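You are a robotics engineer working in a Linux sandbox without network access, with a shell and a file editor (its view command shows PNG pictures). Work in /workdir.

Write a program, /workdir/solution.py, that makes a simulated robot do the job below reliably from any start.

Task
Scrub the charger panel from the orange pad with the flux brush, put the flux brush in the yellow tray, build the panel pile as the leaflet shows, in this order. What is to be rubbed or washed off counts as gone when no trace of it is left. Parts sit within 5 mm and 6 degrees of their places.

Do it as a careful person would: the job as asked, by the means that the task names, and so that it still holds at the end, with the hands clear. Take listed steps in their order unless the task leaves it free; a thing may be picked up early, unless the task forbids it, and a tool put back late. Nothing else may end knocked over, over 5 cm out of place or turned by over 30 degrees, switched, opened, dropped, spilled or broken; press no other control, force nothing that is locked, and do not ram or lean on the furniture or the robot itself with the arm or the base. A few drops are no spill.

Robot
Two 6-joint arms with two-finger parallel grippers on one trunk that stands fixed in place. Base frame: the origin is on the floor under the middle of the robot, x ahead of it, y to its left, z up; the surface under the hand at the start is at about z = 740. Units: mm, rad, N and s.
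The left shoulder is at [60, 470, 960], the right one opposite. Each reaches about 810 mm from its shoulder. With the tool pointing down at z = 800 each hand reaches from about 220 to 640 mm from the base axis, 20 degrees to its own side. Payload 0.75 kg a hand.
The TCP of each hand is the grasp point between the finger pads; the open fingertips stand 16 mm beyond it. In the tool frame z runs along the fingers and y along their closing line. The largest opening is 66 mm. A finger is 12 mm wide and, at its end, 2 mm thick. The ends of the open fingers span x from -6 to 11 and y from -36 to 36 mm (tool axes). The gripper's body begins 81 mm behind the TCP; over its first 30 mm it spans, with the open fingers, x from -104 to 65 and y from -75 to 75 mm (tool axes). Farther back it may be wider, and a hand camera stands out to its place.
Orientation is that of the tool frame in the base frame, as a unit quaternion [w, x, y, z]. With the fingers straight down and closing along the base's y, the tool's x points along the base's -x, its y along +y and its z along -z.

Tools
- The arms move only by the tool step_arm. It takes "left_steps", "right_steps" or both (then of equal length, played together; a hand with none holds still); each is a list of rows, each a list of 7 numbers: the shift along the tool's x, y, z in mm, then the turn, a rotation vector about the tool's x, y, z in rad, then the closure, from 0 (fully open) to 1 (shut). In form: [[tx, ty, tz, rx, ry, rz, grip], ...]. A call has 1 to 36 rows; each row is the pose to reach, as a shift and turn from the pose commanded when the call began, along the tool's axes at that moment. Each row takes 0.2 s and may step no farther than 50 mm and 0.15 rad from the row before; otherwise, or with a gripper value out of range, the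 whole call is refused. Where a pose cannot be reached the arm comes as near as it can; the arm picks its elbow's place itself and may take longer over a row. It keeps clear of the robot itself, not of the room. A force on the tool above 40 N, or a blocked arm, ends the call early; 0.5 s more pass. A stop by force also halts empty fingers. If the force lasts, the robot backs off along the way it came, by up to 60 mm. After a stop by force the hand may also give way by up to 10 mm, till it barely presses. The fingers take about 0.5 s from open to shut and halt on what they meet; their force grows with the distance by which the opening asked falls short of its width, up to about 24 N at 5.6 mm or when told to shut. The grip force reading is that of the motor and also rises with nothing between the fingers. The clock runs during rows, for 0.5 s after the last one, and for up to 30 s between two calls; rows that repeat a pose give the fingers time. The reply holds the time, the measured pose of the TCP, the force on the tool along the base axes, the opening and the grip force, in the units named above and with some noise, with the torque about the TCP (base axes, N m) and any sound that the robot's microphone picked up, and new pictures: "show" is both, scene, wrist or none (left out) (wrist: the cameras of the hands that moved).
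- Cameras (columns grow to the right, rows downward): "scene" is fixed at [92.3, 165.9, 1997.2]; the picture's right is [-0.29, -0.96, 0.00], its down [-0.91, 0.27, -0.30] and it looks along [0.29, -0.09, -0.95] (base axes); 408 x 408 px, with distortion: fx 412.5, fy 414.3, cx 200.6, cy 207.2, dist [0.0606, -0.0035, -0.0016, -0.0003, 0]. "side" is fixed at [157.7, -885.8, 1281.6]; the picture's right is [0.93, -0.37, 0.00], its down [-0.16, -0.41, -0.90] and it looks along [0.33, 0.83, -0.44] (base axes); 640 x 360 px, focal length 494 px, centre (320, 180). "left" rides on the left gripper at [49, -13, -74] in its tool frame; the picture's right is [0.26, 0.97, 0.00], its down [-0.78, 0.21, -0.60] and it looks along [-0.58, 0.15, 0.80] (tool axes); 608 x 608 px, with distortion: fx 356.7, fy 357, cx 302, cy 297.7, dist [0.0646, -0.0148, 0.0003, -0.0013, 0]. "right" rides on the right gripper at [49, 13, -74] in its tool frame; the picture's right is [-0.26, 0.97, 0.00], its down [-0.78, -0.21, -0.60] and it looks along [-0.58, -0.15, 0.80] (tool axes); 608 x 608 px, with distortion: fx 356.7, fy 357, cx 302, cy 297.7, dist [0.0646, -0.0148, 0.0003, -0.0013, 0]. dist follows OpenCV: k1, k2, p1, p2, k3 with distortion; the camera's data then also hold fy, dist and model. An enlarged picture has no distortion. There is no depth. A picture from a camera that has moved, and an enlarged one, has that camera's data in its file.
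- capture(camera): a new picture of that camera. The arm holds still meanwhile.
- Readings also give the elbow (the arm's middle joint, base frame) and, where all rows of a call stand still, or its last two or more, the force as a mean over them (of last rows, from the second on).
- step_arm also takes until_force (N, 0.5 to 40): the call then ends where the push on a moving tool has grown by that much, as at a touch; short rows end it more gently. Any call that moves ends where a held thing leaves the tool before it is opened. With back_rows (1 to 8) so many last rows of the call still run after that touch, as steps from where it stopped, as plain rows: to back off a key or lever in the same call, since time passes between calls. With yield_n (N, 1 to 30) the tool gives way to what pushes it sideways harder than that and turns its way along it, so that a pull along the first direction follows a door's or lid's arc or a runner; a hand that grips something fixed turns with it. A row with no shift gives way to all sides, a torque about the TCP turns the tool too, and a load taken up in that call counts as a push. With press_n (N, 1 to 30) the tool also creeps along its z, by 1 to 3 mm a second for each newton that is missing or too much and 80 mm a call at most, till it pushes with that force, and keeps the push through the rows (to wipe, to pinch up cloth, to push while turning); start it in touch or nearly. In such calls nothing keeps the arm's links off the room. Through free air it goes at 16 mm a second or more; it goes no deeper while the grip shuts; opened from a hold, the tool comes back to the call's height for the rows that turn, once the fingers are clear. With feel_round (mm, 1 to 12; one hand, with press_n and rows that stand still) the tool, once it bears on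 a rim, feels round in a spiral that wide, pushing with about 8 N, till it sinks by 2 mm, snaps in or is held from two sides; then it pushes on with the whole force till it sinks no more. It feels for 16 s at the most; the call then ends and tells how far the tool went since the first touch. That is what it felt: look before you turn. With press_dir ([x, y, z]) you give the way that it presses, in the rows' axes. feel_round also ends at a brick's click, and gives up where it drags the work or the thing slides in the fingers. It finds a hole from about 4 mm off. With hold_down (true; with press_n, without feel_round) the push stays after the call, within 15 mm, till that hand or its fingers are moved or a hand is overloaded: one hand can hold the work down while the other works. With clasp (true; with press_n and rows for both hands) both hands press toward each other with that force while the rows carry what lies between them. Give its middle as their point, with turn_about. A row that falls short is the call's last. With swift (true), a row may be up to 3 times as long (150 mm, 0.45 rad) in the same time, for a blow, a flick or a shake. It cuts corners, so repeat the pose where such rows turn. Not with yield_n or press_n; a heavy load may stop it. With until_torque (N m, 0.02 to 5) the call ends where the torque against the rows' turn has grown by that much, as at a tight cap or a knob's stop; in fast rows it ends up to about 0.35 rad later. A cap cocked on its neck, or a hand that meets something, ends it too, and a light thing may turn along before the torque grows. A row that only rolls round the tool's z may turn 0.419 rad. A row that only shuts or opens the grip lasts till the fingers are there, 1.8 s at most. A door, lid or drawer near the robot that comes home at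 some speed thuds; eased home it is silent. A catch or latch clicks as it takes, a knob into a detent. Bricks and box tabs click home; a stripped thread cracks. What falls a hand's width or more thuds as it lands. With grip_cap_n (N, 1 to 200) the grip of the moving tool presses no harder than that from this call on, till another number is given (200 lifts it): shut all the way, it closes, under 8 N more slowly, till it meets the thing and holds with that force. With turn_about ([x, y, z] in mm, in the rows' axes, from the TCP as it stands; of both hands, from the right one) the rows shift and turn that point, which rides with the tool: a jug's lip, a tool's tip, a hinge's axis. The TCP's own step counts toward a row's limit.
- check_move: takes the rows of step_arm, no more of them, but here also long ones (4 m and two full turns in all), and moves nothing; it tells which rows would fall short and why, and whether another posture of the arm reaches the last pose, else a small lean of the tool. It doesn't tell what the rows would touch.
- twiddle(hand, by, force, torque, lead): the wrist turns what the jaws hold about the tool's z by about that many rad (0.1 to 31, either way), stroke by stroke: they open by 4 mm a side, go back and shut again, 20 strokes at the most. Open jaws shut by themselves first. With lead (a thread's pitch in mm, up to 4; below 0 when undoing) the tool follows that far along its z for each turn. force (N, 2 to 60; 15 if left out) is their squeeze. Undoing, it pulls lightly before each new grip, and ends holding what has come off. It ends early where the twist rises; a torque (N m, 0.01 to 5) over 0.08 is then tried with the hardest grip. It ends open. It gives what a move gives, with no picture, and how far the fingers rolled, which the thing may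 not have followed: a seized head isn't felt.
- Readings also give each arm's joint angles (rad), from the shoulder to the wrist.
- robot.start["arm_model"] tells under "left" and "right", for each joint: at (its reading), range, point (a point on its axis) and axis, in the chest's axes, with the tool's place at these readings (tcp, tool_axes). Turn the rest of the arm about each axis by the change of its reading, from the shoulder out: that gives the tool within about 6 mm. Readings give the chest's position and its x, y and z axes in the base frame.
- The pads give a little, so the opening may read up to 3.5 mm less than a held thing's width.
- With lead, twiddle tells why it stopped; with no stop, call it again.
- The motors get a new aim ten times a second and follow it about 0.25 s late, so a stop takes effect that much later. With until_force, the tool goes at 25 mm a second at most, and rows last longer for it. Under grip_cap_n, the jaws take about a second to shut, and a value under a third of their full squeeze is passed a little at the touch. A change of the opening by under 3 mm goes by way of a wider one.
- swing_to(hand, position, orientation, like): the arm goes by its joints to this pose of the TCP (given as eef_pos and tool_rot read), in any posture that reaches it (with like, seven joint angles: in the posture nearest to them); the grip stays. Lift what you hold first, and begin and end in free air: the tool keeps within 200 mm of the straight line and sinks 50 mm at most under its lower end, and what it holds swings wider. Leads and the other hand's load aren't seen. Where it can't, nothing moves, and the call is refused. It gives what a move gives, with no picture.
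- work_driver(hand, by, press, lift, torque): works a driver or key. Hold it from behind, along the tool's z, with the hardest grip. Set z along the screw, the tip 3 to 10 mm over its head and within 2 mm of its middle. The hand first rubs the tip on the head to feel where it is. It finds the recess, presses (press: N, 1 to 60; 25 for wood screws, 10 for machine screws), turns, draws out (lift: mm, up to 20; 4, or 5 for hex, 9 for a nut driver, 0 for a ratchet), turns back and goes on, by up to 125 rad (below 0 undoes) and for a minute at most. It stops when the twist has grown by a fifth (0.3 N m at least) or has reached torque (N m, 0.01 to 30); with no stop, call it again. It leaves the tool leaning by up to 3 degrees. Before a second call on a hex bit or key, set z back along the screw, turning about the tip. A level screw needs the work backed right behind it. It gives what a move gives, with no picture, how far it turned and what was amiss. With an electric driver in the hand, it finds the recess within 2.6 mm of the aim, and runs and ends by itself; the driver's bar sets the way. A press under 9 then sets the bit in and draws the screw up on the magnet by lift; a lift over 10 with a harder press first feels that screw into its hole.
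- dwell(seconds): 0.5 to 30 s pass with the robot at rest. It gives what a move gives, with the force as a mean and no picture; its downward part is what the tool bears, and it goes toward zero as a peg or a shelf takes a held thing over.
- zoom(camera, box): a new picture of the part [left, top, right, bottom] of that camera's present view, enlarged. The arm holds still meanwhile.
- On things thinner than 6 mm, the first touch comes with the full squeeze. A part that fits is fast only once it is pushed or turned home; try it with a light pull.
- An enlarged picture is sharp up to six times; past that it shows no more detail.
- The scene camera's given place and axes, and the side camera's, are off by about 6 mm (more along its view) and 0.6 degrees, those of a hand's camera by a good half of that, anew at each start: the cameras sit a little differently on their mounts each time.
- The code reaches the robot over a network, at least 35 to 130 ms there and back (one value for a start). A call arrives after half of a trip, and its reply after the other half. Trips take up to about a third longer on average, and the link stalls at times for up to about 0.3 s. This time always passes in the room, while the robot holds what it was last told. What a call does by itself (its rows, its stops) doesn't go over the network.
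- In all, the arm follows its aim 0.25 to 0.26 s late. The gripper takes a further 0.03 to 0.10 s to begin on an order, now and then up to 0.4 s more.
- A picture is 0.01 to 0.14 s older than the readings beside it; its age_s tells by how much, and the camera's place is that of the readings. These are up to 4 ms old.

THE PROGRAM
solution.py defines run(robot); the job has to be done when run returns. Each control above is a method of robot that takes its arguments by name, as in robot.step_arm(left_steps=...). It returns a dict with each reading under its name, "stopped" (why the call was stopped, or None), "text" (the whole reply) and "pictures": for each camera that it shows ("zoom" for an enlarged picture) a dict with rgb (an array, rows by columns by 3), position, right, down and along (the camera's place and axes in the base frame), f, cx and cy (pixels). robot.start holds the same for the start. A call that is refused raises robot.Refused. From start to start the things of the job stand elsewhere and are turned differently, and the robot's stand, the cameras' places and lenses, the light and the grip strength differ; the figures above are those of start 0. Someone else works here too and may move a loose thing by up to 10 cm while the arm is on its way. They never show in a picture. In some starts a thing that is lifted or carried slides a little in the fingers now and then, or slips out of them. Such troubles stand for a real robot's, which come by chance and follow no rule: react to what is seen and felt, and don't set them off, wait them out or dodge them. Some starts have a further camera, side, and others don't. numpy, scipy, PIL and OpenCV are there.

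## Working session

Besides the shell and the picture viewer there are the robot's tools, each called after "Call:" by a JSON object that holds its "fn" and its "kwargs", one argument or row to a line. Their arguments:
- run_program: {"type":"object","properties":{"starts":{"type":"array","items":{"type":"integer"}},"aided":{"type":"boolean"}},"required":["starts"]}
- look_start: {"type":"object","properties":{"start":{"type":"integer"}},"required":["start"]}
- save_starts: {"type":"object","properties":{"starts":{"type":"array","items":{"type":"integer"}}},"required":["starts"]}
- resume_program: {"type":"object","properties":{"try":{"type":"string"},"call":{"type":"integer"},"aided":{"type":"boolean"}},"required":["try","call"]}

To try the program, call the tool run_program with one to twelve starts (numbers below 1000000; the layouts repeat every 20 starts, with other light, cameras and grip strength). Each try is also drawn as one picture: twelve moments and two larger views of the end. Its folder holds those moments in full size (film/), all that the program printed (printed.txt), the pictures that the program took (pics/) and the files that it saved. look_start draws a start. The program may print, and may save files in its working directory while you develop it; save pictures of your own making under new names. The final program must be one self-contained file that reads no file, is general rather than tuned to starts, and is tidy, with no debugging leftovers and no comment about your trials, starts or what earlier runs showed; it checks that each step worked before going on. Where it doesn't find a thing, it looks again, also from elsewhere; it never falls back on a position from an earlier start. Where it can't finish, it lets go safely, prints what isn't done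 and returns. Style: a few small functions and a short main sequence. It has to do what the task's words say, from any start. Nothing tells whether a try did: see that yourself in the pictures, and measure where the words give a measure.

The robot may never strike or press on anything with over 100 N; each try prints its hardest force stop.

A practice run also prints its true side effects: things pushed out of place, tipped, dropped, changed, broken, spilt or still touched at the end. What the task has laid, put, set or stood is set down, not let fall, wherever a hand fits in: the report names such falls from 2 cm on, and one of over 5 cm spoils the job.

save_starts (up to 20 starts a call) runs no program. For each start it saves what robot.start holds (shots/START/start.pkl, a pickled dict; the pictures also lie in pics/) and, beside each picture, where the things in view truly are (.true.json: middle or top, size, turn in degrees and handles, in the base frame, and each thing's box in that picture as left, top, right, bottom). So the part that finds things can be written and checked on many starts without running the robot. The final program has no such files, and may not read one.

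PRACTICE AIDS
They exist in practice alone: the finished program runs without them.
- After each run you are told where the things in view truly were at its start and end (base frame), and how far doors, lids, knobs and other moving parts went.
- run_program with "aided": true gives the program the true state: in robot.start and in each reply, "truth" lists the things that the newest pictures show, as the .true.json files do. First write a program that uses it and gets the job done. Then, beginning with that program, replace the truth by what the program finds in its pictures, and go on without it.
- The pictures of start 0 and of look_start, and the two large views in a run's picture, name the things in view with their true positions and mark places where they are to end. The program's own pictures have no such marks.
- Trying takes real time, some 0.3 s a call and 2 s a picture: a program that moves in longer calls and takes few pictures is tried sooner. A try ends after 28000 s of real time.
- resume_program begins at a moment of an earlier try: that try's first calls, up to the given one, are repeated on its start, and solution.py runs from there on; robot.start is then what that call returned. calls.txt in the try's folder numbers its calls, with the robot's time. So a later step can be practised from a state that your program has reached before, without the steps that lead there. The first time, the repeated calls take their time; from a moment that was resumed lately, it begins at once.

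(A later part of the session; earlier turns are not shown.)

Call:
{"fn": "run_program", "kwargs": {
  "starts": [46,51,50,39,25,38]
}}

```text
start 46: the simulator could not run this start; take another

start 51: the simulator could not run this start; take another

start 50: the program ran to its end; ended at 490 s after 295 calls; force stops 0; side effects: none; picture: runs/034_start50/film.png
truly, at the start (base frame, mm): flux brush middle [302.0, -222.0, 747.0], turned 89.0 degrees; charger panel middle [350.0, 14.0, 754.0], turned 95.0 degrees; yellow tray top [483.0, -381.0, 744.0], turned -103.0 degrees; panel carrier middle [540.0, 40.0, 778.0], turned -101.0 degrees; charger panel middle [428.0, -200.0, 749.0], turned -87.0 degrees; charger panel middle [573.0, -193.0, 749.0], turned 71.0 degrees; separator sheet middle [409.0, 395.0, 838.0], turned -5.0 degrees; charger panel middle [327.0, 242.0, 749.0], turned -97.0 degrees; charger panel middle [446.0, 280.0, 749.0], turned -86.0 degrees; separator sheet middle [413.0, 435.0, 838.0], turned -5.0 degrees; charger panel middle [597.0, 302.0, 749.0], turned 82.0 degrees; cardboard cover middle [417.0, 478.0, 838.0], turned -5.0 degrees; orange pad middle [350.0, 14.0, 742.0], turned -87.0 degrees
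truly, at the end (base frame, mm): flux brush middle [486.0, -383.0, 751.0], turned 163.0 degrees; charger panel middle [350.0, 14.0, 754.0], turned 95.0 degrees; yellow tray top [483.0, -381.0, 744.0], turned -103.0 degrees; panel carrier middle [540.0, 40.0, 778.0], turned -101.0 degrees; charger panel middle [428.0, -200.0, 749.0], turned -87.0 degrees; charger panel middle [573.0, -193.0, 749.0], turned 71.0 degrees; separator sheet middle [409.0, 395.0, 838.0], turned -5.0 degrees; charger panel middle [327.0, 242.0, 749.0], turned -97.0 degrees; charger panel middle [447.0, 278.0, 749.0], turned -86.0 degrees; separator sheet middle [413.0, 435.0, 838.0], turned -5.0 degrees; charger panel middle [597.0, 302.0, 749.0], turned 82.0 degrees; cardboard cover middle [417.0, 478.0, 838.0], turned -5.0 degrees
truly, parts that move: bottom left small parts cabinet drawer slides from 0 (shut) to 125 (open) mm: 0 at the start, 0 to 0 on the way, 0 at the end; bottom right small parts cabinet drawer slides from 0 (shut) to 125 (open) mm: 0 at the start, 0 to 0 on the way, 0 at the end; bottom third small parts cabinet drawer slides from 0 (shut) to 125 (open) mm: 0 at the start, 0 to 0 on the way, 0 at the end
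0. 0. 0. 0. 0. 0.]
look 105 brush 8/44 [0. 0. 0. 0. 0. 0.]
look 106 brush 7/44 [0. 0. 0. 0. 0. 0.]
look 107 brush 14/44 [0. 0. 0. 0. 0. 0.]
look 108 brush 7/44 [0. 0. 0. 0. 0. 0.]
Trouble: the brush was not found again.
look 109 carrier 44/46 [ 0.   0.1  0.  -0.   0.  -0. ]
look 110 holder 101/113 [ 0.  0. -0.  0. -0.  0.]
look 111 tray 25/27 [ 0.1  0.3 -0.   0.   0.   0.3]
look 112 pad 22/22 [-0. -0. -0.  0. -0. -0.]
look 113 panel 59/59 [ 0.  0. -0.  0. -0.  0.]
look 114 panel 79/79 [-0.  0.  0. -0. -0.  0.]
look 115 panel 79/79 [-0.  0.  0.  0.  0.  0.]
look 116 panel 79/79 [ 0. -0.  0. -0.  0.  0.]
look 117 panel 79/79 [ 0. -0.  0. -0.  0. -0.]
look 118 panel 79/79 [ 0. -0.  0. -0.  0. -0.]
look 119 brush 35/44 [ 0.5 -0.1 -0.  -0.   0.   0.1]
look 120 brush 8/44 [0. 0. 0. 0. 0. 0.]
look 121 brush 5/44 [0. 0. 0. 0. 0. 0.]
look 122 brush 0/44 [0. 0. 0. 0. 0. 0.]
look 123 brush 10/44 [0. 0. 0. 0. 0. 0.]
look 124 brush 7/44 [0. 0. 0. 0. 0. 0.]
look 125 brush 6/44 [0. 0. 0. 0. 0. 0.]
look 126 brush 15/44 [0. 0. 0. 0. 0. 0.]
look 127 brush 11/44 [0. 0. 0. 0. 0. 0.]
look 128 brush 8/44 [0. 0. 0. 0. 0. 0.]
look 129 brush 6/44 [0. 0. 0. 0. 0. 0.]
look 130 brush 13/44 [0. 0. 0. 0. 0. 0.]
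look 131 brush 7/44 [0. 0. 0. 0. 0. 0.]
Trouble: the brush was not found again.
look 132 carrier 44/46 [-0.  -0.1  0.  -0.   0.  -0. ]
look 133 holder 101/113 [-0.  0. -0.  0. -0. -0.]
look 134 tray 26/28 [-0.  -0.  -0.   0.  -0.  -0.1]
look 135 pad 22/22 [ 0. -0. -0.  0. -0. -0.]
look 136 panel 59/59 [-0. -0. -0.  0. -0. -0.]
look 137 panel 79/79 [ 0. -0.  0. -0. -0. -0.]
look 138 panel 79/79 [ 0. -0.  0.  0.  0. -0.]
look 139 panel 79/79 [-0.  0.  0. -0.  0.  0.]
look 140 panel 79/79 [-0.  0.  0. -0.  0.  0.]
look 141 panel 79/79 [-0. -0.  0. -0.  0. -0.]
look 142 brush 35/44 [ 0.5 -0.  -0.  -0.   0.   0.1]
look 143 brush 9/44 [0. 0. 0. 0. 0. 0.]
look 144 brush 6/44 [0. 0. 0. 0. 0. 0.]
look 145 brush 0/44 [0. 0. 0. 0. 0. 0.]
look 146 brush 10/44 [0. 0. 0. 0. 0. 0.]
look 147 brush 7/44 [0. 0. 0. 0. 0. 0.]
look 148 brush 6/44 [0. 0. 0. 0. 0. 0.]
look 149 brush 15/44 [0. 0. 0. 0. 0. 0.]
look 150 brush 9/44 [0. 0. 0. 0. 0. 0.]
look 151 brush 7/44 [0. 0. 0. 0. 0. 0.]
look 152 brush 6/44 [0. 0. 0. 0. 0. 0.]
look 153 brush 13/44 [0. 0. 0. 0. 0. 0.]
look 154 brush 8/44 [0. 0. 0. 0. 0. 0.]
Trouble: the brush was not found again.
Not done: laying the lowest panels; laying the first separator; laying the middle panels; laying the second separator; laying the top panels; laying the cover

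start 39: the program ran to its end; ended at 787 s after 447 calls; force stops 0; side effects: none; picture: runs/034_start39/film.png
truly, at the start (base frame, mm): flux brush middle [251.0, -319.0, 747.0], turned 87.0 degrees; charger panel middle [288.0, -60.0, 754.0], turned 92.0 degrees; yellow tray top [518.0, -486.0, 744.0], turned -86.0 degrees; panel carrier middle [467.0, -56.0, 778.0], turned -84.0 degrees; charger panel middle [386.0, -282.0, 749.0], turned -109.0 degrees; charger panel middle [533.0, -283.0, 749.0], turned -84.0 degrees; separator sheet middle [543.0, 295.0, 838.0], turned 7.0 degrees; charger panel middle [274.0, 123.0, 749.0], turned -81.0 degrees; charger panel middle [399.0, 174.0, 749.0], turned -89.0 degrees; separator sheet middle [537.0, 334.0, 838.0], turned 7.0 degrees; charger panel middle [563.0, 171.0, 749.0], turned -79.0 degrees; cardboard cover middle [532.0, 377.0, 838.0], turned 7.0 degrees; orange pad middle [288.0, -60.0, 742.0], turned -90.0 degrees; yellow tray middle [518.0, -486.0, 750.0], turned -86.0 degrees; parts bin middle [655.0, 900.0, 1010.0], turned -90.0 degrees; leaflet middle [724.0, -190.0, 873.0], turned -94.0 degrees
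truly, at the end (base frame, mm): flux brush middle [522.0, -486.0, 751.0], turned -178.0 degrees; charger panel middle [422.0, -60.0, 796.0], turned -83.0 degrees; yellow tray top [518.0, -486.0, 744.0], turned -86.0 degrees; panel carrier middle [467.0, -56.0, 778.0], turned -84.0 degrees; charger panel middle [511.0, -50.0, 755.0], turned -83.0 degrees; charger panel middle [511.0, -49.0, 775.0], turned -83.0 degrees; separator sheet middle [466.0, -56.0, 765.0], turned 97.0 degrees; charger panel middle [422.0, -60.0, 775.0], turned -83.0 degrees; charger panel middle [511.0, -49.0, 796.0], turned -83.0 degrees; separator sheet middle [466.0, -55.0, 785.0], turned -84.0 degrees; charger panel middle [422.0, -60.0, 755.0], turned -83.0 degrees; cardboard cover middle [465.0, -55.0, 807.0], turned -83.0 degrees
truly, parts that move: bottom third small parts cabinet drawer slides from 0 (shut) to 125 (open) mm: 0 at the start, 0 to 0 on the way, 0 at the end; bottom left small parts cabinet drawer slides from 0 (shut) to 125 (open) mm: 0 at the start, 0 to 0 on the way, 0 at the end; bottom right small parts cabinet drawer slides from 0 (shut) to 125 (open) mm: 0 at the start, 0 to 0 on the way, 0 at the end; bottom second small parts cabinet drawer slides from 0 (shut) to 125 (open) mm: 0 at the start, 0 to 0 on the way, 0 at the end
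, 5.1, 5.0]
low t=691 off [-0.   0.5  1.9 -0.1  0.1 -0.1] F [0.0, 1.5, -8.7]
snap 104
free t=692 off [ 1.3 -2.   1.6 -0.3 -0.3  0.1] F [7.2, -8.3, -10.2]
look 105 panel 76/79 [ 0.2 -3.9 -0.   0.   0.  -1.2]
look 106 carrier 26/26 [ 0.  0.  0. -0. -0. -0.]
off carrier [-0.  0.  0.  0. -0.  0.]
look 107 panel 79/79 [ 0.  0. -0.  0. -0. -0.]
off panel [-0.82 45.21 46.4   0.    0.    0.89]
next move [286.9 -63.  745.   -0.   -0.    1.6] ['right', 2, '']
look 108 panel 62/65 [ 0.3  0.3  0.   0.1 -0.9  0.1]
look 109 panel 38/38 [-0.7 -0.1  0.  -0.   0.   0. ]
landed t=717 off [ 0.4  0.6  0.8  0.2 -0.1  0. ] F [0.9, 1.4, 6.1]
   then t=717 off [ 0.4  0.6  0.8  0.2 -0.1  0. ] F [0.9, 1.4, 6.1]
width 22.9
look 110 panel 22/24 [ 0.3  0.  -0.2  0.1  0.3  0. ]
look 111 carrier 26/26 [ 0. -0.  0. -0. -0. -0.]
look 112 panel 23/23 [-0.  -0.  -0.3  0.2  0.   0. ]
look 113 panel 27/27 [ 0.3  0.9 -0.   0.  -0.  -0. ]
look 114 panel 25/25 [-0.1 -0.3  0.   0.  -0.   0.1]
over goal t=737 off [ 0.   0.4  0.5 -0.  -0.1 -0. ] F [-2.1, -2.4, -3.8]
landed t=739 off [ 0.4  0.8  2.3  0.2 -0.2 -0. ] F [-4.2, -5.6, 2.1]
   then t=740 off [ 0.5  0.3  1.2  0.  -0.2  0. ] F [-7.3, -7.9, 2.7]
look 115 carrier 26/26 [ 0. -0.  0. -0. -0.  0.]
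off carrier [ 0.  0.  0.  0.  0. -0.]
look 116 panel 79/79 [ 0.8  0.3 -0.   0.   0.   0. ]
off panel [ -0.18 -44.18  46.4    0.     0.     0.05]
look 117 panel 79/79 [-0. -0. -0.  0. -0.  0.]
off panel [-0.81 45.15 46.4   0.    0.    0.91]
===== step 8 t=748.2 calls=423 cpu=94 wall=19:47:28
left Pinch(point=(-22, 93, 0), inward=(0, -1, 0), span=172, sink=11, angle=np.float64(0.0), side=-1) 14.999999999999998 22.0
look 118 cover 15/17 [-1.2  1.5 -0.1  0.  -0.  -0.2]
at sheet t=758 off [ 0.5 -1.2 -0.2 -0.1  0.4 -0.4] F [1.7, -0.6, 4.9]
width 2.9
look 119 carrier 18/18 [ 0.  -0.   0.   0.   0.  -0.1]
look 120 cover 29/32 [ 1.2 -0.7 -0.1 -0.7 -0.2  0.1]
above t=772 off [-0.5  0.4 -0.  -0.2 -0.   0.1] F [1.1, 2.3, 3.2]
down t=774 off [ 0.7 -0.5 -0.1 -0.4 -0.1 -0.1] F [-3.5, 16.4, 5.6]
down t=775 off [ 0.9 -0.4  1.1 -0.7 -0.3  0.1] F [-5.2, 17.5, 5.3]
low t=778 off [ 0.6  0.2  0.7 -0.4  0.1  0.2] F [2.1, -12.4, -7.7]
snap 121
free t=780 off [-0.2  1.4 -0.9  0.   0.1  0.3] F [0.6, 0.7, 3.2]
look 122 carrier 26/26 [ 0. -0.  0. -0. -0. -0.]
off carrier [ 0.  0.  0. -0. -0. -0.]
look 123 cover 34/34 [-1.2  0.9  0.  -0.  -0.   0.1]
off cover [  -1.06   -1.16   66.6  -180.     -0.21   -0.  ]
The panel is scrubbed, the brush lies in the tray and the pile is built.

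start 25: the program ran to its end; ended at 885 s after 485 calls; force stops 1, the hardest at 62 N; side effects: none; picture: runs/034_start25/film.png
truly, at the start (base frame, mm): flux brush middle [257.0, -167.0, 747.0], turned 90.0 degrees; charger panel middle [290.0, 104.0, 754.0], turned 79.0 degrees; yellow tray top [465.0, -353.0, 744.0], turned -88.0 degrees; panel carrier middle [500.0, 103.0, 778.0], turned -93.0 degrees; charger panel middle [374.0, -134.0, 749.0], turned -100.0 degrees; charger panel middle [525.0, -119.0, 749.0], turned -101.0 degrees; separator sheet middle [503.0, 449.0, 838.0], turned 4.0 degrees; charger panel middle [279.0, 440.0, 749.0], turned -85.0 degrees; charger panel middle [415.0, 331.0, 749.0], turned -92.0 degrees; separator sheet middle [500.0, 489.0, 838.0], turned 4.0 degrees; charger panel middle [541.0, 324.0, 749.0], turned -93.0 degrees; cardboard cover middle [497.0, 533.0, 838.0], turned 4.0 degrees; orange pad middle [290.0, 104.0, 742.0], turned -103.0 degrees; yellow tray middle [465.0, -353.0, 750.0], turned -88.0 degrees; sheet holder middle [500.0, 493.0, 762.0], turned -86.0 degrees
truly, at the end (base frame, mm): flux brush middle [469.0, -354.0, 751.0], turned 180.0 degrees; charger panel middle [455.0, 106.0, 796.0], turned -93.0 degrees; yellow tray top [465.0, -352.0, 744.0], turned -88.0 degrees; panel carrier middle [500.0, 103.0, 778.0], turned -93.0 degrees; charger panel middle [544.0, 101.0, 775.0], turned -93.0 degrees; charger panel middle [545.0, 100.0, 796.0], turned -94.0 degrees; separator sheet middle [498.0, 104.0, 765.0], turned -93.0 degrees; charger panel middle [454.0, 108.0, 775.0], turned -93.0 degrees; charger panel middle [453.0, 108.0, 755.0], turned -93.0 degrees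; separator sheet middle [499.0, 104.0, 785.0], turned -93.0 degrees; charger panel middle [544.0, 101.0, 755.0], turned -93.0 degrees; cardboard cover middle [499.0, 102.0, 807.0], turned -93.0 degrees
truly, parts that move: second left small parts cabinet drawer slides from 0 (shut) to 125 (open) mm: 0 at the start, 0 to 0 on the way, 0 at the end; third left small parts cabinet drawer slides from 0 (shut) to 125 (open) mm: 0 at the start, 0 to 0 on the way, 0 at the end; bottom left small parts cabinet drawer slides from 0 (shut) to 125 (open) mm: 0 at the start, 0 to 0 on the way, 0 at the end; second second small parts cabinet drawer slides from 0 (shut) to 125 (open) mm: 0 at the start, 0 to 0 on the way, 0 at the end; bottom third small parts cabinet drawer slides from 0 (shut) to 125 (open) mm: 0 at the start, 0 to 0 on the way, 0 at the end; bottom second small parts cabinet drawer slides from 0 (shut) to 125 (open) mm: 0 at the start, 0 to 0 on the way, 0 at the end; bottom right small parts cabinet drawer slides from 0 (shut) to 125 (open) mm: 0 at the start, 0 to 0 on the way, 0 at the end
0.2 -0.2 -0.2] F [-5.8, 3.6, 5.3]
low t=794 off [ 0.1  0.2  0.2  0.1  0.4 -0. ] F [1.2, 0.4, -9.3]
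snap 140
free t=795 off [ 0.6 -0.   0.9 -0.1 -0.1  0.1] F [7.1, -4.3, -9.1]
look 141 panel 75/79 [ 0.4 -0.6 -0.   0.   0.  -0.4]
look 142 carrier 35/35 [-0.  0.  0. -0. -0. -0.]
off carrier [ 0.  0.  0. -0.  0.  0.]
look 143 panel 79/79 [ 0.  0.  0.  0. -0.  0.]
off panel [ 0.94 47.06 46.4   0.    0.   -0.56]
next move [298.  101.8 745.    0.   -0.    1.3] ['left', 6, '']
look 144 panel 71/76 [-0.7 -1.8 -2.1  0.2  0.   0.2]
look 145 panel 37/39 [ 0.   1.1 -0.6  0.6  0.  -0.1]
landed t=818 off [1.  0.2 3.7 0.2 0.1 0.1] F [-7.5, 13.3, 9.7]
   then t=818 off [1.  0.2 3.7 0.2 0.1 0.1] F [-7.5, 13.3, 9.7]
width 22.4
look 146 panel 20/23 [ 1.1 -2.4  0.9 -0.4 -1.2 -0.1]
look 147 carrier 21/21 [-0.4 -0.3  0.  -0.  -0.   0.2]
look 148 panel 18/22 [-0.  -0.1 -0.2 -0.1 -0.2  0. ]
look 149 panel 25/25 [ 1.7 -1.3 -0.   0.   0.   0.1]
look 150 panel 26/26 [-0.9 -0.2  0.   0.  -0.   0.1]
over goal t=836 off [ 0.1 -0.  -0.8  0.   0.  -0.1] F [1.8, -2.1, -6.6]
landed t=838 off [ 1.1 -0.4  0.9 -0.2 -0.5  0. ] F [1.8, -1.2, 3.4]
   then t=838 off [ 1.1 -0.4  0.9 -0.2 -0.5  0. ] F [1.8, -1.2, 3.4]
look 151 carrier 35/35 [-0. -0.  0. -0. -0.  0.]
off carrier [ 0.  0.  0. -0. -0.  0.]
look 152 panel 79/79 [ 1.2 -0.1 -0.   0.   0.  -0.2]
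off panel [  0.06 -43.8   46.4   -0.     0.    -0.22]
look 153 panel 79/79 [-0. -0.  0.  0. -0. -0.]
off panel [ 0.94 47.06 46.4   0.    0.   -0.58]
===== step 8 t=847.6 calls=465 cpu=131 wall=19:50:49
left Pinch(point=(0, 93, 0), inward=(0, -1, 0), span=172, sink=11, angle=np.float64(0.0), side=-1) 10.0 22.0
look 154 cover 10/11 [-0.6 -1.7 -0.1 -0.1  0.   0. ]
at sheet t=856 off [-0.1  0.   0.4  0.1 -0.1  0.1] F [2.3, -0.7, 4.5]
width 2.8
look 155 carrier 18/21 [0.2 1.5 0.  0.  0.  0. ]
look 156 cover 30/32 [-1.1  2.6  0.2  0.1  0.5 -0.1]
above t=870 off [ 0.1 -0.4  0.7 -0.  -0.1  0.3] F [3.9, -8.2, -9.4]
down t=872 off [-0.   0.3 -1.1  0.1 -0.2 -0.2] F [-3.3, 7.7, 6.6]
down t=873 off [ 0.7  0.8  0.   0.2 -0.2 -0.2] F [-1.8, 6.0, 5.7]
low t=876 off [-0.3  1.  -1.   0.1  0.2  0.4] F [0.2, -0.8, -7.9]
snap 157
free t=878 off [ 0.3 -1.9 -0.2 -0.1  0.1 -0.2] F [2.1, -1.6, 5.5]
look 158 carrier 24/26 [-0.   0.3  0.  -0.   0.  -0.1]
off carrier [ 0.  0.  0.  0.  0. -0.]
look 159 cover 32/34 [ 0.2 -1.6 -0.   0.  -0.   0.1]
off cover [   1.89    0.31   66.6  -180.     -0.3     0.  ]
The panel is scrubbed, the brush lies in the tray and the pile is built.

start 38: the simulator could not run this start; take another
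```

```bash
cd /workdir; wc -l src/*; cat build.sh; cat resume.sh; cat dev/brief.sh; cat dev/debug.py
```

```text
   68 src/a_base.py
  157 src/b_models.py
  197 src/c_vision.py
  272 src/d_arm.py
  338 src/e_cell.py
  246 src/f_panels.py
  191 src/g_plates.py
  204 src/h_brush.py
  115 src/i_pile.py
   85 src/j_main.py
 1873 total
#!/bin/sh
# build.sh [extra.py]: join src/*.py (and an experiment) into solution.py
cd /workdir; cat src/[a-z]_*.py $1 > solution.py
#!/bin/sh
# resume.sh RUN STEP [LAST_STEP]: build a program that goes on from a saved step
cd /workdir
cat dev/debug.py > /tmp/x.py
cat >> /tmp/x.py <<EOP
def run(robot):
    cell=load_state(robot,'/workdir/runs/$1/state$2.pkl')
    steps=[prepare,scrub,put_brush_away]+[add_panels,add_sheet]*3
    for number in range($2,${3:-8}+1):
        STEP(cell,number)
        if not persist(cell,steps[number],${4:-5}): return print('NOT DONE',number)
    STEP(cell,number+1)
EOP
./build.sh /tmp/x.py
python - <<EOP
import pickle
t=pickle.load(open('runs/$1/state$2.pkl','rb'))['reply']['time']; print('time',t)
EOP
grep "step $2 " runs/$1/printed.txt
#!/bin/sh
# brief.sh RUN: the main lines of a try
grep -E "^(=====|Trouble|Not done|The panel|haze|off |brush|patch|turn|next|SOUND|left Pinch|right Pinch|Traceback|[A-Za-z]*Error)" /workdir/runs/$1/printed.txt | sed 's/np.float64//g; s/np.int64//g; s/99999999*/9/g; s/00000000*[0-9]*//g; s/  */ /g' | cut -c1-${2:-130}


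import pickle, time, traceback
np.set_printoptions(precision=2, suppress=True, linewidth=170)
def truth_errors(cell, truth):
    names={'panel':'charger panel','carrier':'panel carrier','brush':'flux brush','tray':'yellow tray','pad':'orange pad','holder':'sheet holder','separator':'separator sheet','cover':'cardboard cover','leaflet':'leaflet'}
    out=[]
    for t in cell.things:
        c=[u for u in truth if u['name']==names[t.kind] and 'centre' in u]
        if c:
            u=min(c,key=lambda u:np.linalg.norm(u['centre'][:2]-t.T[:2,3]))
            out.append(f"{t.kind[:4]} {np.round(t.T[:2,3]-u['centre'][:2],1)} {(yaw_of(t.T)/DEG-u['yaw']+180)%360-180:.1f}")
    print('; '.join(out))
def save_state(cell,name='state.pkl'):
    pickle.dump(dict(things=[(t.kind,t.T) for t in cell.things],pile=[cell.things.index(t) for t in cell.pile],
        plain={k:getattr(cell,k) for k in ('furniture','area','calibrated','scene','scene_error')},
        arms=[dict({k:getattr(a,k) for k in ('errors','mount','sent','bias','band','heading','opening','in_hand','width','came_from')},
                   held=cell.things.index(a.held) if a.held else None,hold=a.hold and (type(a.hold).__name__,vars(a.hold))) for a in cell.arms],
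        reply={k:v for k,v in cell.reply.items() if k!='pictures'}),open(name,'wb'))
def load_state(robot,path):
    s=pickle.load(open(path,'rb'))
    robot.start.setdefault('pictures',{})
    for k in ('scene','left','right'): robot.start['pictures'].setdefault(k,s['plain']['scene'])
    for k,v in s['reply'].items(): robot.start.setdefault(k,v)
    cell=Cell(robot); cell.things=[Thing(*t) for t in s['things']]; cell.pile=[cell.things[i] for i in s['pile']]
    for k,v in s['plain'].items(): setattr(cell,k,v)
    for a,d in zip(cell.arms,s['arms']):
        for k,v in d.items(): setattr(a,k,v)
        if a.held is not None: a.held=cell.things[a.held]
        a.hold=globals()[a.hold[0]](**a.hold[1]) if a.hold and a.held else None
    return cell
SHOT=[0]
def overlay(view,things):
    drawn,owner=draw(view,things); im=view.rgb.copy()
    e=cv2.Canny(drawn,60,120)>0; im[e]=(im[e]*0.4+np.array([255,0,255])*0.6); return im
def DEBUG(view,thing,found,cell):
    SHOT[0]+=1
    T=found.D@thing.T; d=np.r_[T[:3,3]-thing.T[:3,3],twist(found.D)[3:]/DEG]
    print(f'look {SHOT[0]} {thing.kind} {found.good}/{found.visible}',d.round(1))
    cv2.imwrite(f'look{SHOT[0]:03d}.jpg',overlay(view,moved([thing],found.D))[...,::-1])
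    pickle.dump((view.rgb,view.K,view.C,view.hidden,thing.kind,thing.T,[(t.kind,t.T) for t in cell.things if t is not thing]),open(f'look{SHOT[0]:03d}.pkl','wb'))
def NOTE(text,arm,T):
    print(text,f't={arm.cell.reply["time"]:.0f}','off',np.r_[arm.tool[:3,3]-T[:3,3],twist(arm.tool@inv(T))[3:]/DEG].round(1),'F',arm.reading('force'))
def TRUTH(reply,*names):
    for t in reply.get('truth',[]):
        if 'centre' in t and any(n in t['name'] for n in names): print('   true',t['name'],t['centre'],t['yaw'],t['tilt'],t['foot_top_z'])
def LOG(arm,q,off):
    print('  err',((arm.q-q)*1000).round(1),'cmd-read',((arm.sent-arm.read_joints()+sag(arm.q))*1000).round(1),'head',arm.heading.astype(int),np.linalg.norm(off[:3]).round(1))
def SNAP(cell,arm):
    SHOT[0]+=1
    r=cell.call('capture',camera=arm.hand); cv2.imwrite(f'look{SHOT[0]:03d}.jpg',r['pictures'][arm.hand]['rgb'][...,::-1]); print('snap',SHOT[0])
LAST={}
_call=Cell.call
def _spy(cell,name,**k):
    r=_call(cell,name,**k); LAST['n']=LAST.get('n',0)+1
    if 'time' in r and name!='zoom':
        h='left' if 'left_steps' in k or k.get('hand',k.get('camera'))=='left' else 'right'
        extra=[l for l in r.get('text','').split('\n') if not l.startswith(('left_','right_','time','chest','left joints','right joints'))]
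        open('log.txt','a').write(f"{r['time']} {name} {h} n={len(k.get(h+'_steps',[]))} pos={r[h+'_eef_pos']} q={r[h+'_joint angles']} F={r[h+'_force']} w={r[h+'_grip_width']} {extra}\n")
    if 'truth' in r: LAST['truth']=r['truth']
    if r.get('sound') or 'thud' in r.get('text','') : print('SOUND',r.get('sound'),r['text'][-200:])
    return r
Cell.call=_spy
def TRUE(cell):
    ts=[t for t in LAST.get('truth',[]) if 'centre' in t]
    c=[t for t in ts if t['name']=='panel carrier']
    if not c: return
    C=flat(*c[0]['centre'][:2],c[0]['yaw']*DEG)
    print('   TRUE carrier',c[0]['centre'],c[0]['yaw'],[(t['name'][:4],apply(inv(C),t['centre']).round(1).tolist(),round(t['yaw']-c[0]['yaw'],1),t['tilt']) for t in ts if t is not c[0] and np.linalg.norm(np.subtract(t['centre'],c[0]['centre'])[:2])<130])
def SAY(*a): print(*a)
def STEP(cell,number):
    print(f'===== step {number} t={cell.reply["time"]} calls={LAST.get("n",0)} cpu={time.process_time():.0f} wall={time.strftime("%H:%M:%S")}'); save_state(cell,f'state{number}.pkl')
```

```bash
cd /workdir; for r in 034_start46 034_start51 034_start38; do echo "=== $r"; dev/brief.sh $r 160 | tail -30; done
```

```text
=== 034_start46
off panel [-0.83 44.94 26.2 -0. -0. -0.24]
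off panel [ -1.84 -46.53 26.2 0. -0. -0.82]
===== step 6 t=712.9 calls=374 cpu=151 wall=19:47:24
left Pinch(point=(-22, 93, 0), inward=(0, -1, 0), span=172, sink=2, angle=(0.0), side=-1) 14.98 22.0
off carrier [ 0. 0. 0. 0. 0. -0.]
off separator [ -0.98 0.79 45.4 -0.2 180. -0. ]
===== step 7 t=750.5 calls=397 cpu=153 wall=19:48:08
next move [ 648.4 -220.1 740. 0. -0. -1.4] ['right', 3, '']
off carrier [ 0. -0. 0. -0. -0. -0.]
next move [ 420. -150. 740. 0. 0. 0.] ['right', 14, '']
Trouble: the panel is not where it was.
next move [ 476. -163.4 740. -0. 0. 0. ] ['right', 14, '']
off carrier [ 0. 0. 0. -0. -0. -0.]
off panel [ 0.61 44.17 46.4 0. -0. 0.17]
next move [647.4 270.4 740. 0. -0. -1.7] ['left', 3, '']
off carrier [ 0. 0. 0. -0. -0. 0.]
off panel [ 0.58 44.08 46.4 0. -0. 0.17]
next move [394.9 24.3 745. -0. -0. 1.5] ['left', 22, '']
off carrier [ 0. 0. 0. -0. 0. 0.]
off panel [ 0.71 44.09 46.4 0. -0. 0.14]
off panel [ -4.65 -45.64 46.4 -0. 0. -0.47]
next move [640.4 41.7 786.4 -0. -0. 1.8] ['left', 22, '']
off carrier [-0. -0. 0. 0. -0. 0.]
off panel [ 0.84 43.98 46.4 -0. -0. -0.03]
off panel [ -3.21 -46.4 46.4 -0. -0. -0.32]
===== step 8 t=1014.9 calls=563 cpu=208 wall=19:55:50
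left Pinch(point=(0, 93, 0), inward=(0, -1, 0), span=172, sink=11, angle=(0.0), side=-1) 20.0 22.0
off carrier [ 0. 0. -0. 0. -0. -0.]
off cover [ -1.31 1.21 66.6 0.17 180. -0. ]
The panel is scrubbed, the brush lies in the tray and the pile is built.
=== 034_start51
off panel [-1.01 45.71 26.2 -0. 0. -0.16]
next move [623.6 164.6 740. 0. 0. -1.7] ['left', 7, '']
off carrier [ 0. 0. 0. -0. 0. -0.]
off panel [-1.03 45.68 26.2 -0. 0. -0.17]
next move [398.8 -86.1 745. 0. -0. -1.6] ['right', 6, '']
off carrier [ 0. 0. -0. -0. -0. 0.]
off panel [ 0.65 -44.23 26.2 -0. 0. -0.11]
off panel [-1.02 45.63 26.2 -0. 0. -0.18]
===== step 6 t=805.3 calls=411 cpu=105 wall=19:48:44
left Pinch(point=(-22, 93, 0), inward=(0, -1, 0), span=172, sink=2, angle=(0.3490658503988659), side=-1) 14.98 22.0
off carrier [ 0. 0. 0. -0. 0. -0.]
off separator [ 1.04 -0.44 45.4 -180. -0.14 0. ]
===== step 7 t=847.4 calls=438 cpu=108 wall=19:49:46
next move [504.4 163.9 740. 0. -0. -1.6] ['left', 2, '']
off carrier [-0. 0. 0. 0. -0. 0.]
next move [420. 120. 740. 0. 0. -1.] ['right', 14, '']
off carrier [0. 0. 0. 0. 0. 0.]
off panel [ 0.62 44.49 46.4 -0. -0. -0.18]
next move [ 642. -310.1 740. 0. -0. 1.7] ['right', 3, '']
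off carrier [-0. 0. 0. -0. -0. -0.]
off panel [ 0.62 44.49 46.4 -0. -0. -0.18]
next move [398.8 -86.1 745. 0. -0. -1.6] ['right', 6, '']
off carrier [-0. 0. 0. 0. -0. -0.]
off panel [ 0.64 44.39 46.4 -0. -0. -0.13]
off panel [ 2.47 -45.47 46.4 -0. -0. 0.07]
===== step 8 t=1085.7 calls=559 cpu=211 wall=19:56:50
left Pinch(point=(0, 93, 0), inward=(0, -1, 0), span=172, sink=11, angle=(0.3490658503988659), side=-1) 20.0 22.0
off carrier [ 0. -0. 0. -0. 0. -0.]
off cover [ -0.2 -1.21 66.6 -180. -0.02 0. ]
The panel is scrubbed, the brush lies in the tray and the pile is built.
=== 034_start38
off panel [ 0.45 44.82 26.2 -0. 0. 0.27]
===== step 6 t=568.0 calls=293 cpu=70 wall=19:43:17
left Pinch(point=(0, 93, 0), inward=(0, -1, 0), span=172, sink=2, angle=(0.0), side=-1) 14.98 22.0
off carrier [ 0. -0. 0. -0. 0. -0.]
off separator [ -0.55 -0.73 45.4 180. -0.1 0. ]
===== step 7 t=604.5 calls=314 cpu=72 wall=19:44:07
next turn_over [362.5 25.6 762.6 -2.5 -1.9 -0. ] ['left', '', '', '', '', '']
turn left Pinch(point=(32.5, -43, 0.8), inward=(0, (1), 0), span=86, sink=0, angle=0.0, side=1) 35.0 [363.18 25.54 745. 0. 0. -1.82] 35.0 47.0
off carrier [ 0. 0. 0. -0. 0. 0.]
next move [371.7 24.9 745. 0. 0. -1.8] ['left', 14, '']
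off carrier [ 0. 0. -0. -0. -0. -0.]
off panel [-0.16 45.24 46.4 -0. 0. 0.32]
next move [ 428.1 -200.4 740. 0. 0. -1.7] ['right', 10, '']
off carrier [ 0. 0. 0. 0. -0. -0.]
off panel [-0.26 45.22 46.4 -0. 0. 0.41]
off panel [ 3.41 -43.72 46.4 -0. 0. 0.57]
next move [519.6 53. 786.4 -0. -0. -1.6] ['left', 6, '']
off carrier [ 0. 0. 0. 0. -0. 0.]
off panel [-0.26 45.43 46.4 -0. 0. 0.45]
off panel [ 2.59 -42.43 46.4 -0. 0. -0.58]
next move [520.7 53.7 786.4 -0. -0. -1.6] ['left', 6, '']
off carrier [-0. 0. 0. -0. 0. 0.]
off panel [-0.17 45.41 46.4 -0. 0. 0.52]
off panel [ 0.88 -44.17 46.4 0. 0. 1.12]
===== step 8 t=811.8 calls=454 cpu=94 wall=19:49:12
left Pinch(point=(0, 93, 0), inward=(0, -1, 0), span=172, sink=11, angle=(0.0), side=-1) 10.0 22.0
Trouble: the left arm stopped: stopped in row 3 (left hand): the force on the tool passed its limit at 40 N (the readings are from after the stop); the commande
off carrier [ 0. -0. 0. -0. -0. -0.]
off cover [ 0.74 0.03 66.6 -180. -0.3 -0. ]
The panel is scrubbed, the brush lies in the tray and the pile is built.
```

```bash
cd /workdir; for r in runs/03[0-4]_*; do echo "$r $(du -sm $r | cut -f1)MB files=$(ls $r | wc -l) pics=$(ls $r/pics 2>/dev/null | wc -l) film=$(ls $r/film 2>/dev/null | wc -l) calls=$(wc -l < $r/calls.txt 2>/dev/null) last=$(grep -c . $r/printed.txt) $(stat -c %y $r/printed.txt | cut -c12-19)"; done 2>&1; df -h /workdir /tmp; free -m
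```

```text
runs/030_start24 4MB files=5 pics=0 film=12 calls=110 last=1 17:28:16
bash: line 165: runs/031_start21/calls.txt: No such file or directory
runs/031_start21 170MB files=257 pics=256 film=0 calls= last=274 17:57:14
runs/031_start44 210MB files=314 pics=312 film=12 calls=726 last=391 18:17:17
runs/032_start44 26MB files=48 pics=50 film=12 calls=148 last=67 18:40:00
bash: line 165: runs/033_start23/calls.txt: No such file or directory
runs/033_start23 184MB files=275 pics=280 film=0 calls= last=317 19:05:29
runs/033_start26 152MB files=268 pics=344 film=12 calls=502 last=291 19:03:51
bash: line 165: runs/033_start30/calls.txt: No such file or directory
runs/033_start30 202MB files=320 pics=348 film=0 calls= last=342 19:07:01
runs/033_start31 311MB files=477 pics=464 film=12 calls=761 last=454 19:10:02
runs/034_start25 170MB files=319 pics=324 film=12 calls=485 last=301 19:51:46
bash: line 165: runs/034_start38/calls.txt: No such file or directory
runs/034_start38 169MB files=314 pics=314 film=0 calls= last=319 19:51:35
runs/034_start39 132MB files=247 pics=244 film=12 calls=447 last=263 19:48:18
bash: line 165: runs/034_start46/calls.txt: No such file or directory
runs/034_start46 180MB files=336 pics=328 film=0 calls= last=356 19:56:57
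runs/034_start50 156MB files=311 pics=362 film=12 calls=295 last=199 19:43:56
bash: line 165: runs/034_start51/calls.txt: No such file or directory
runs/034_start51 162MB files=301 pics=304 film=0 calls= last=327 19:58:04
Filesystem      Size  Used Avail Use% Mounted on
/dev/vda        252G  4.6G   77G   6% /
/dev/vda        252G  4.6G   77G   6% /
               total        used        free      shared  buff/cache   available
Mem:            3984         371        3004          13         848        3613
Swap:              0           0           0
```

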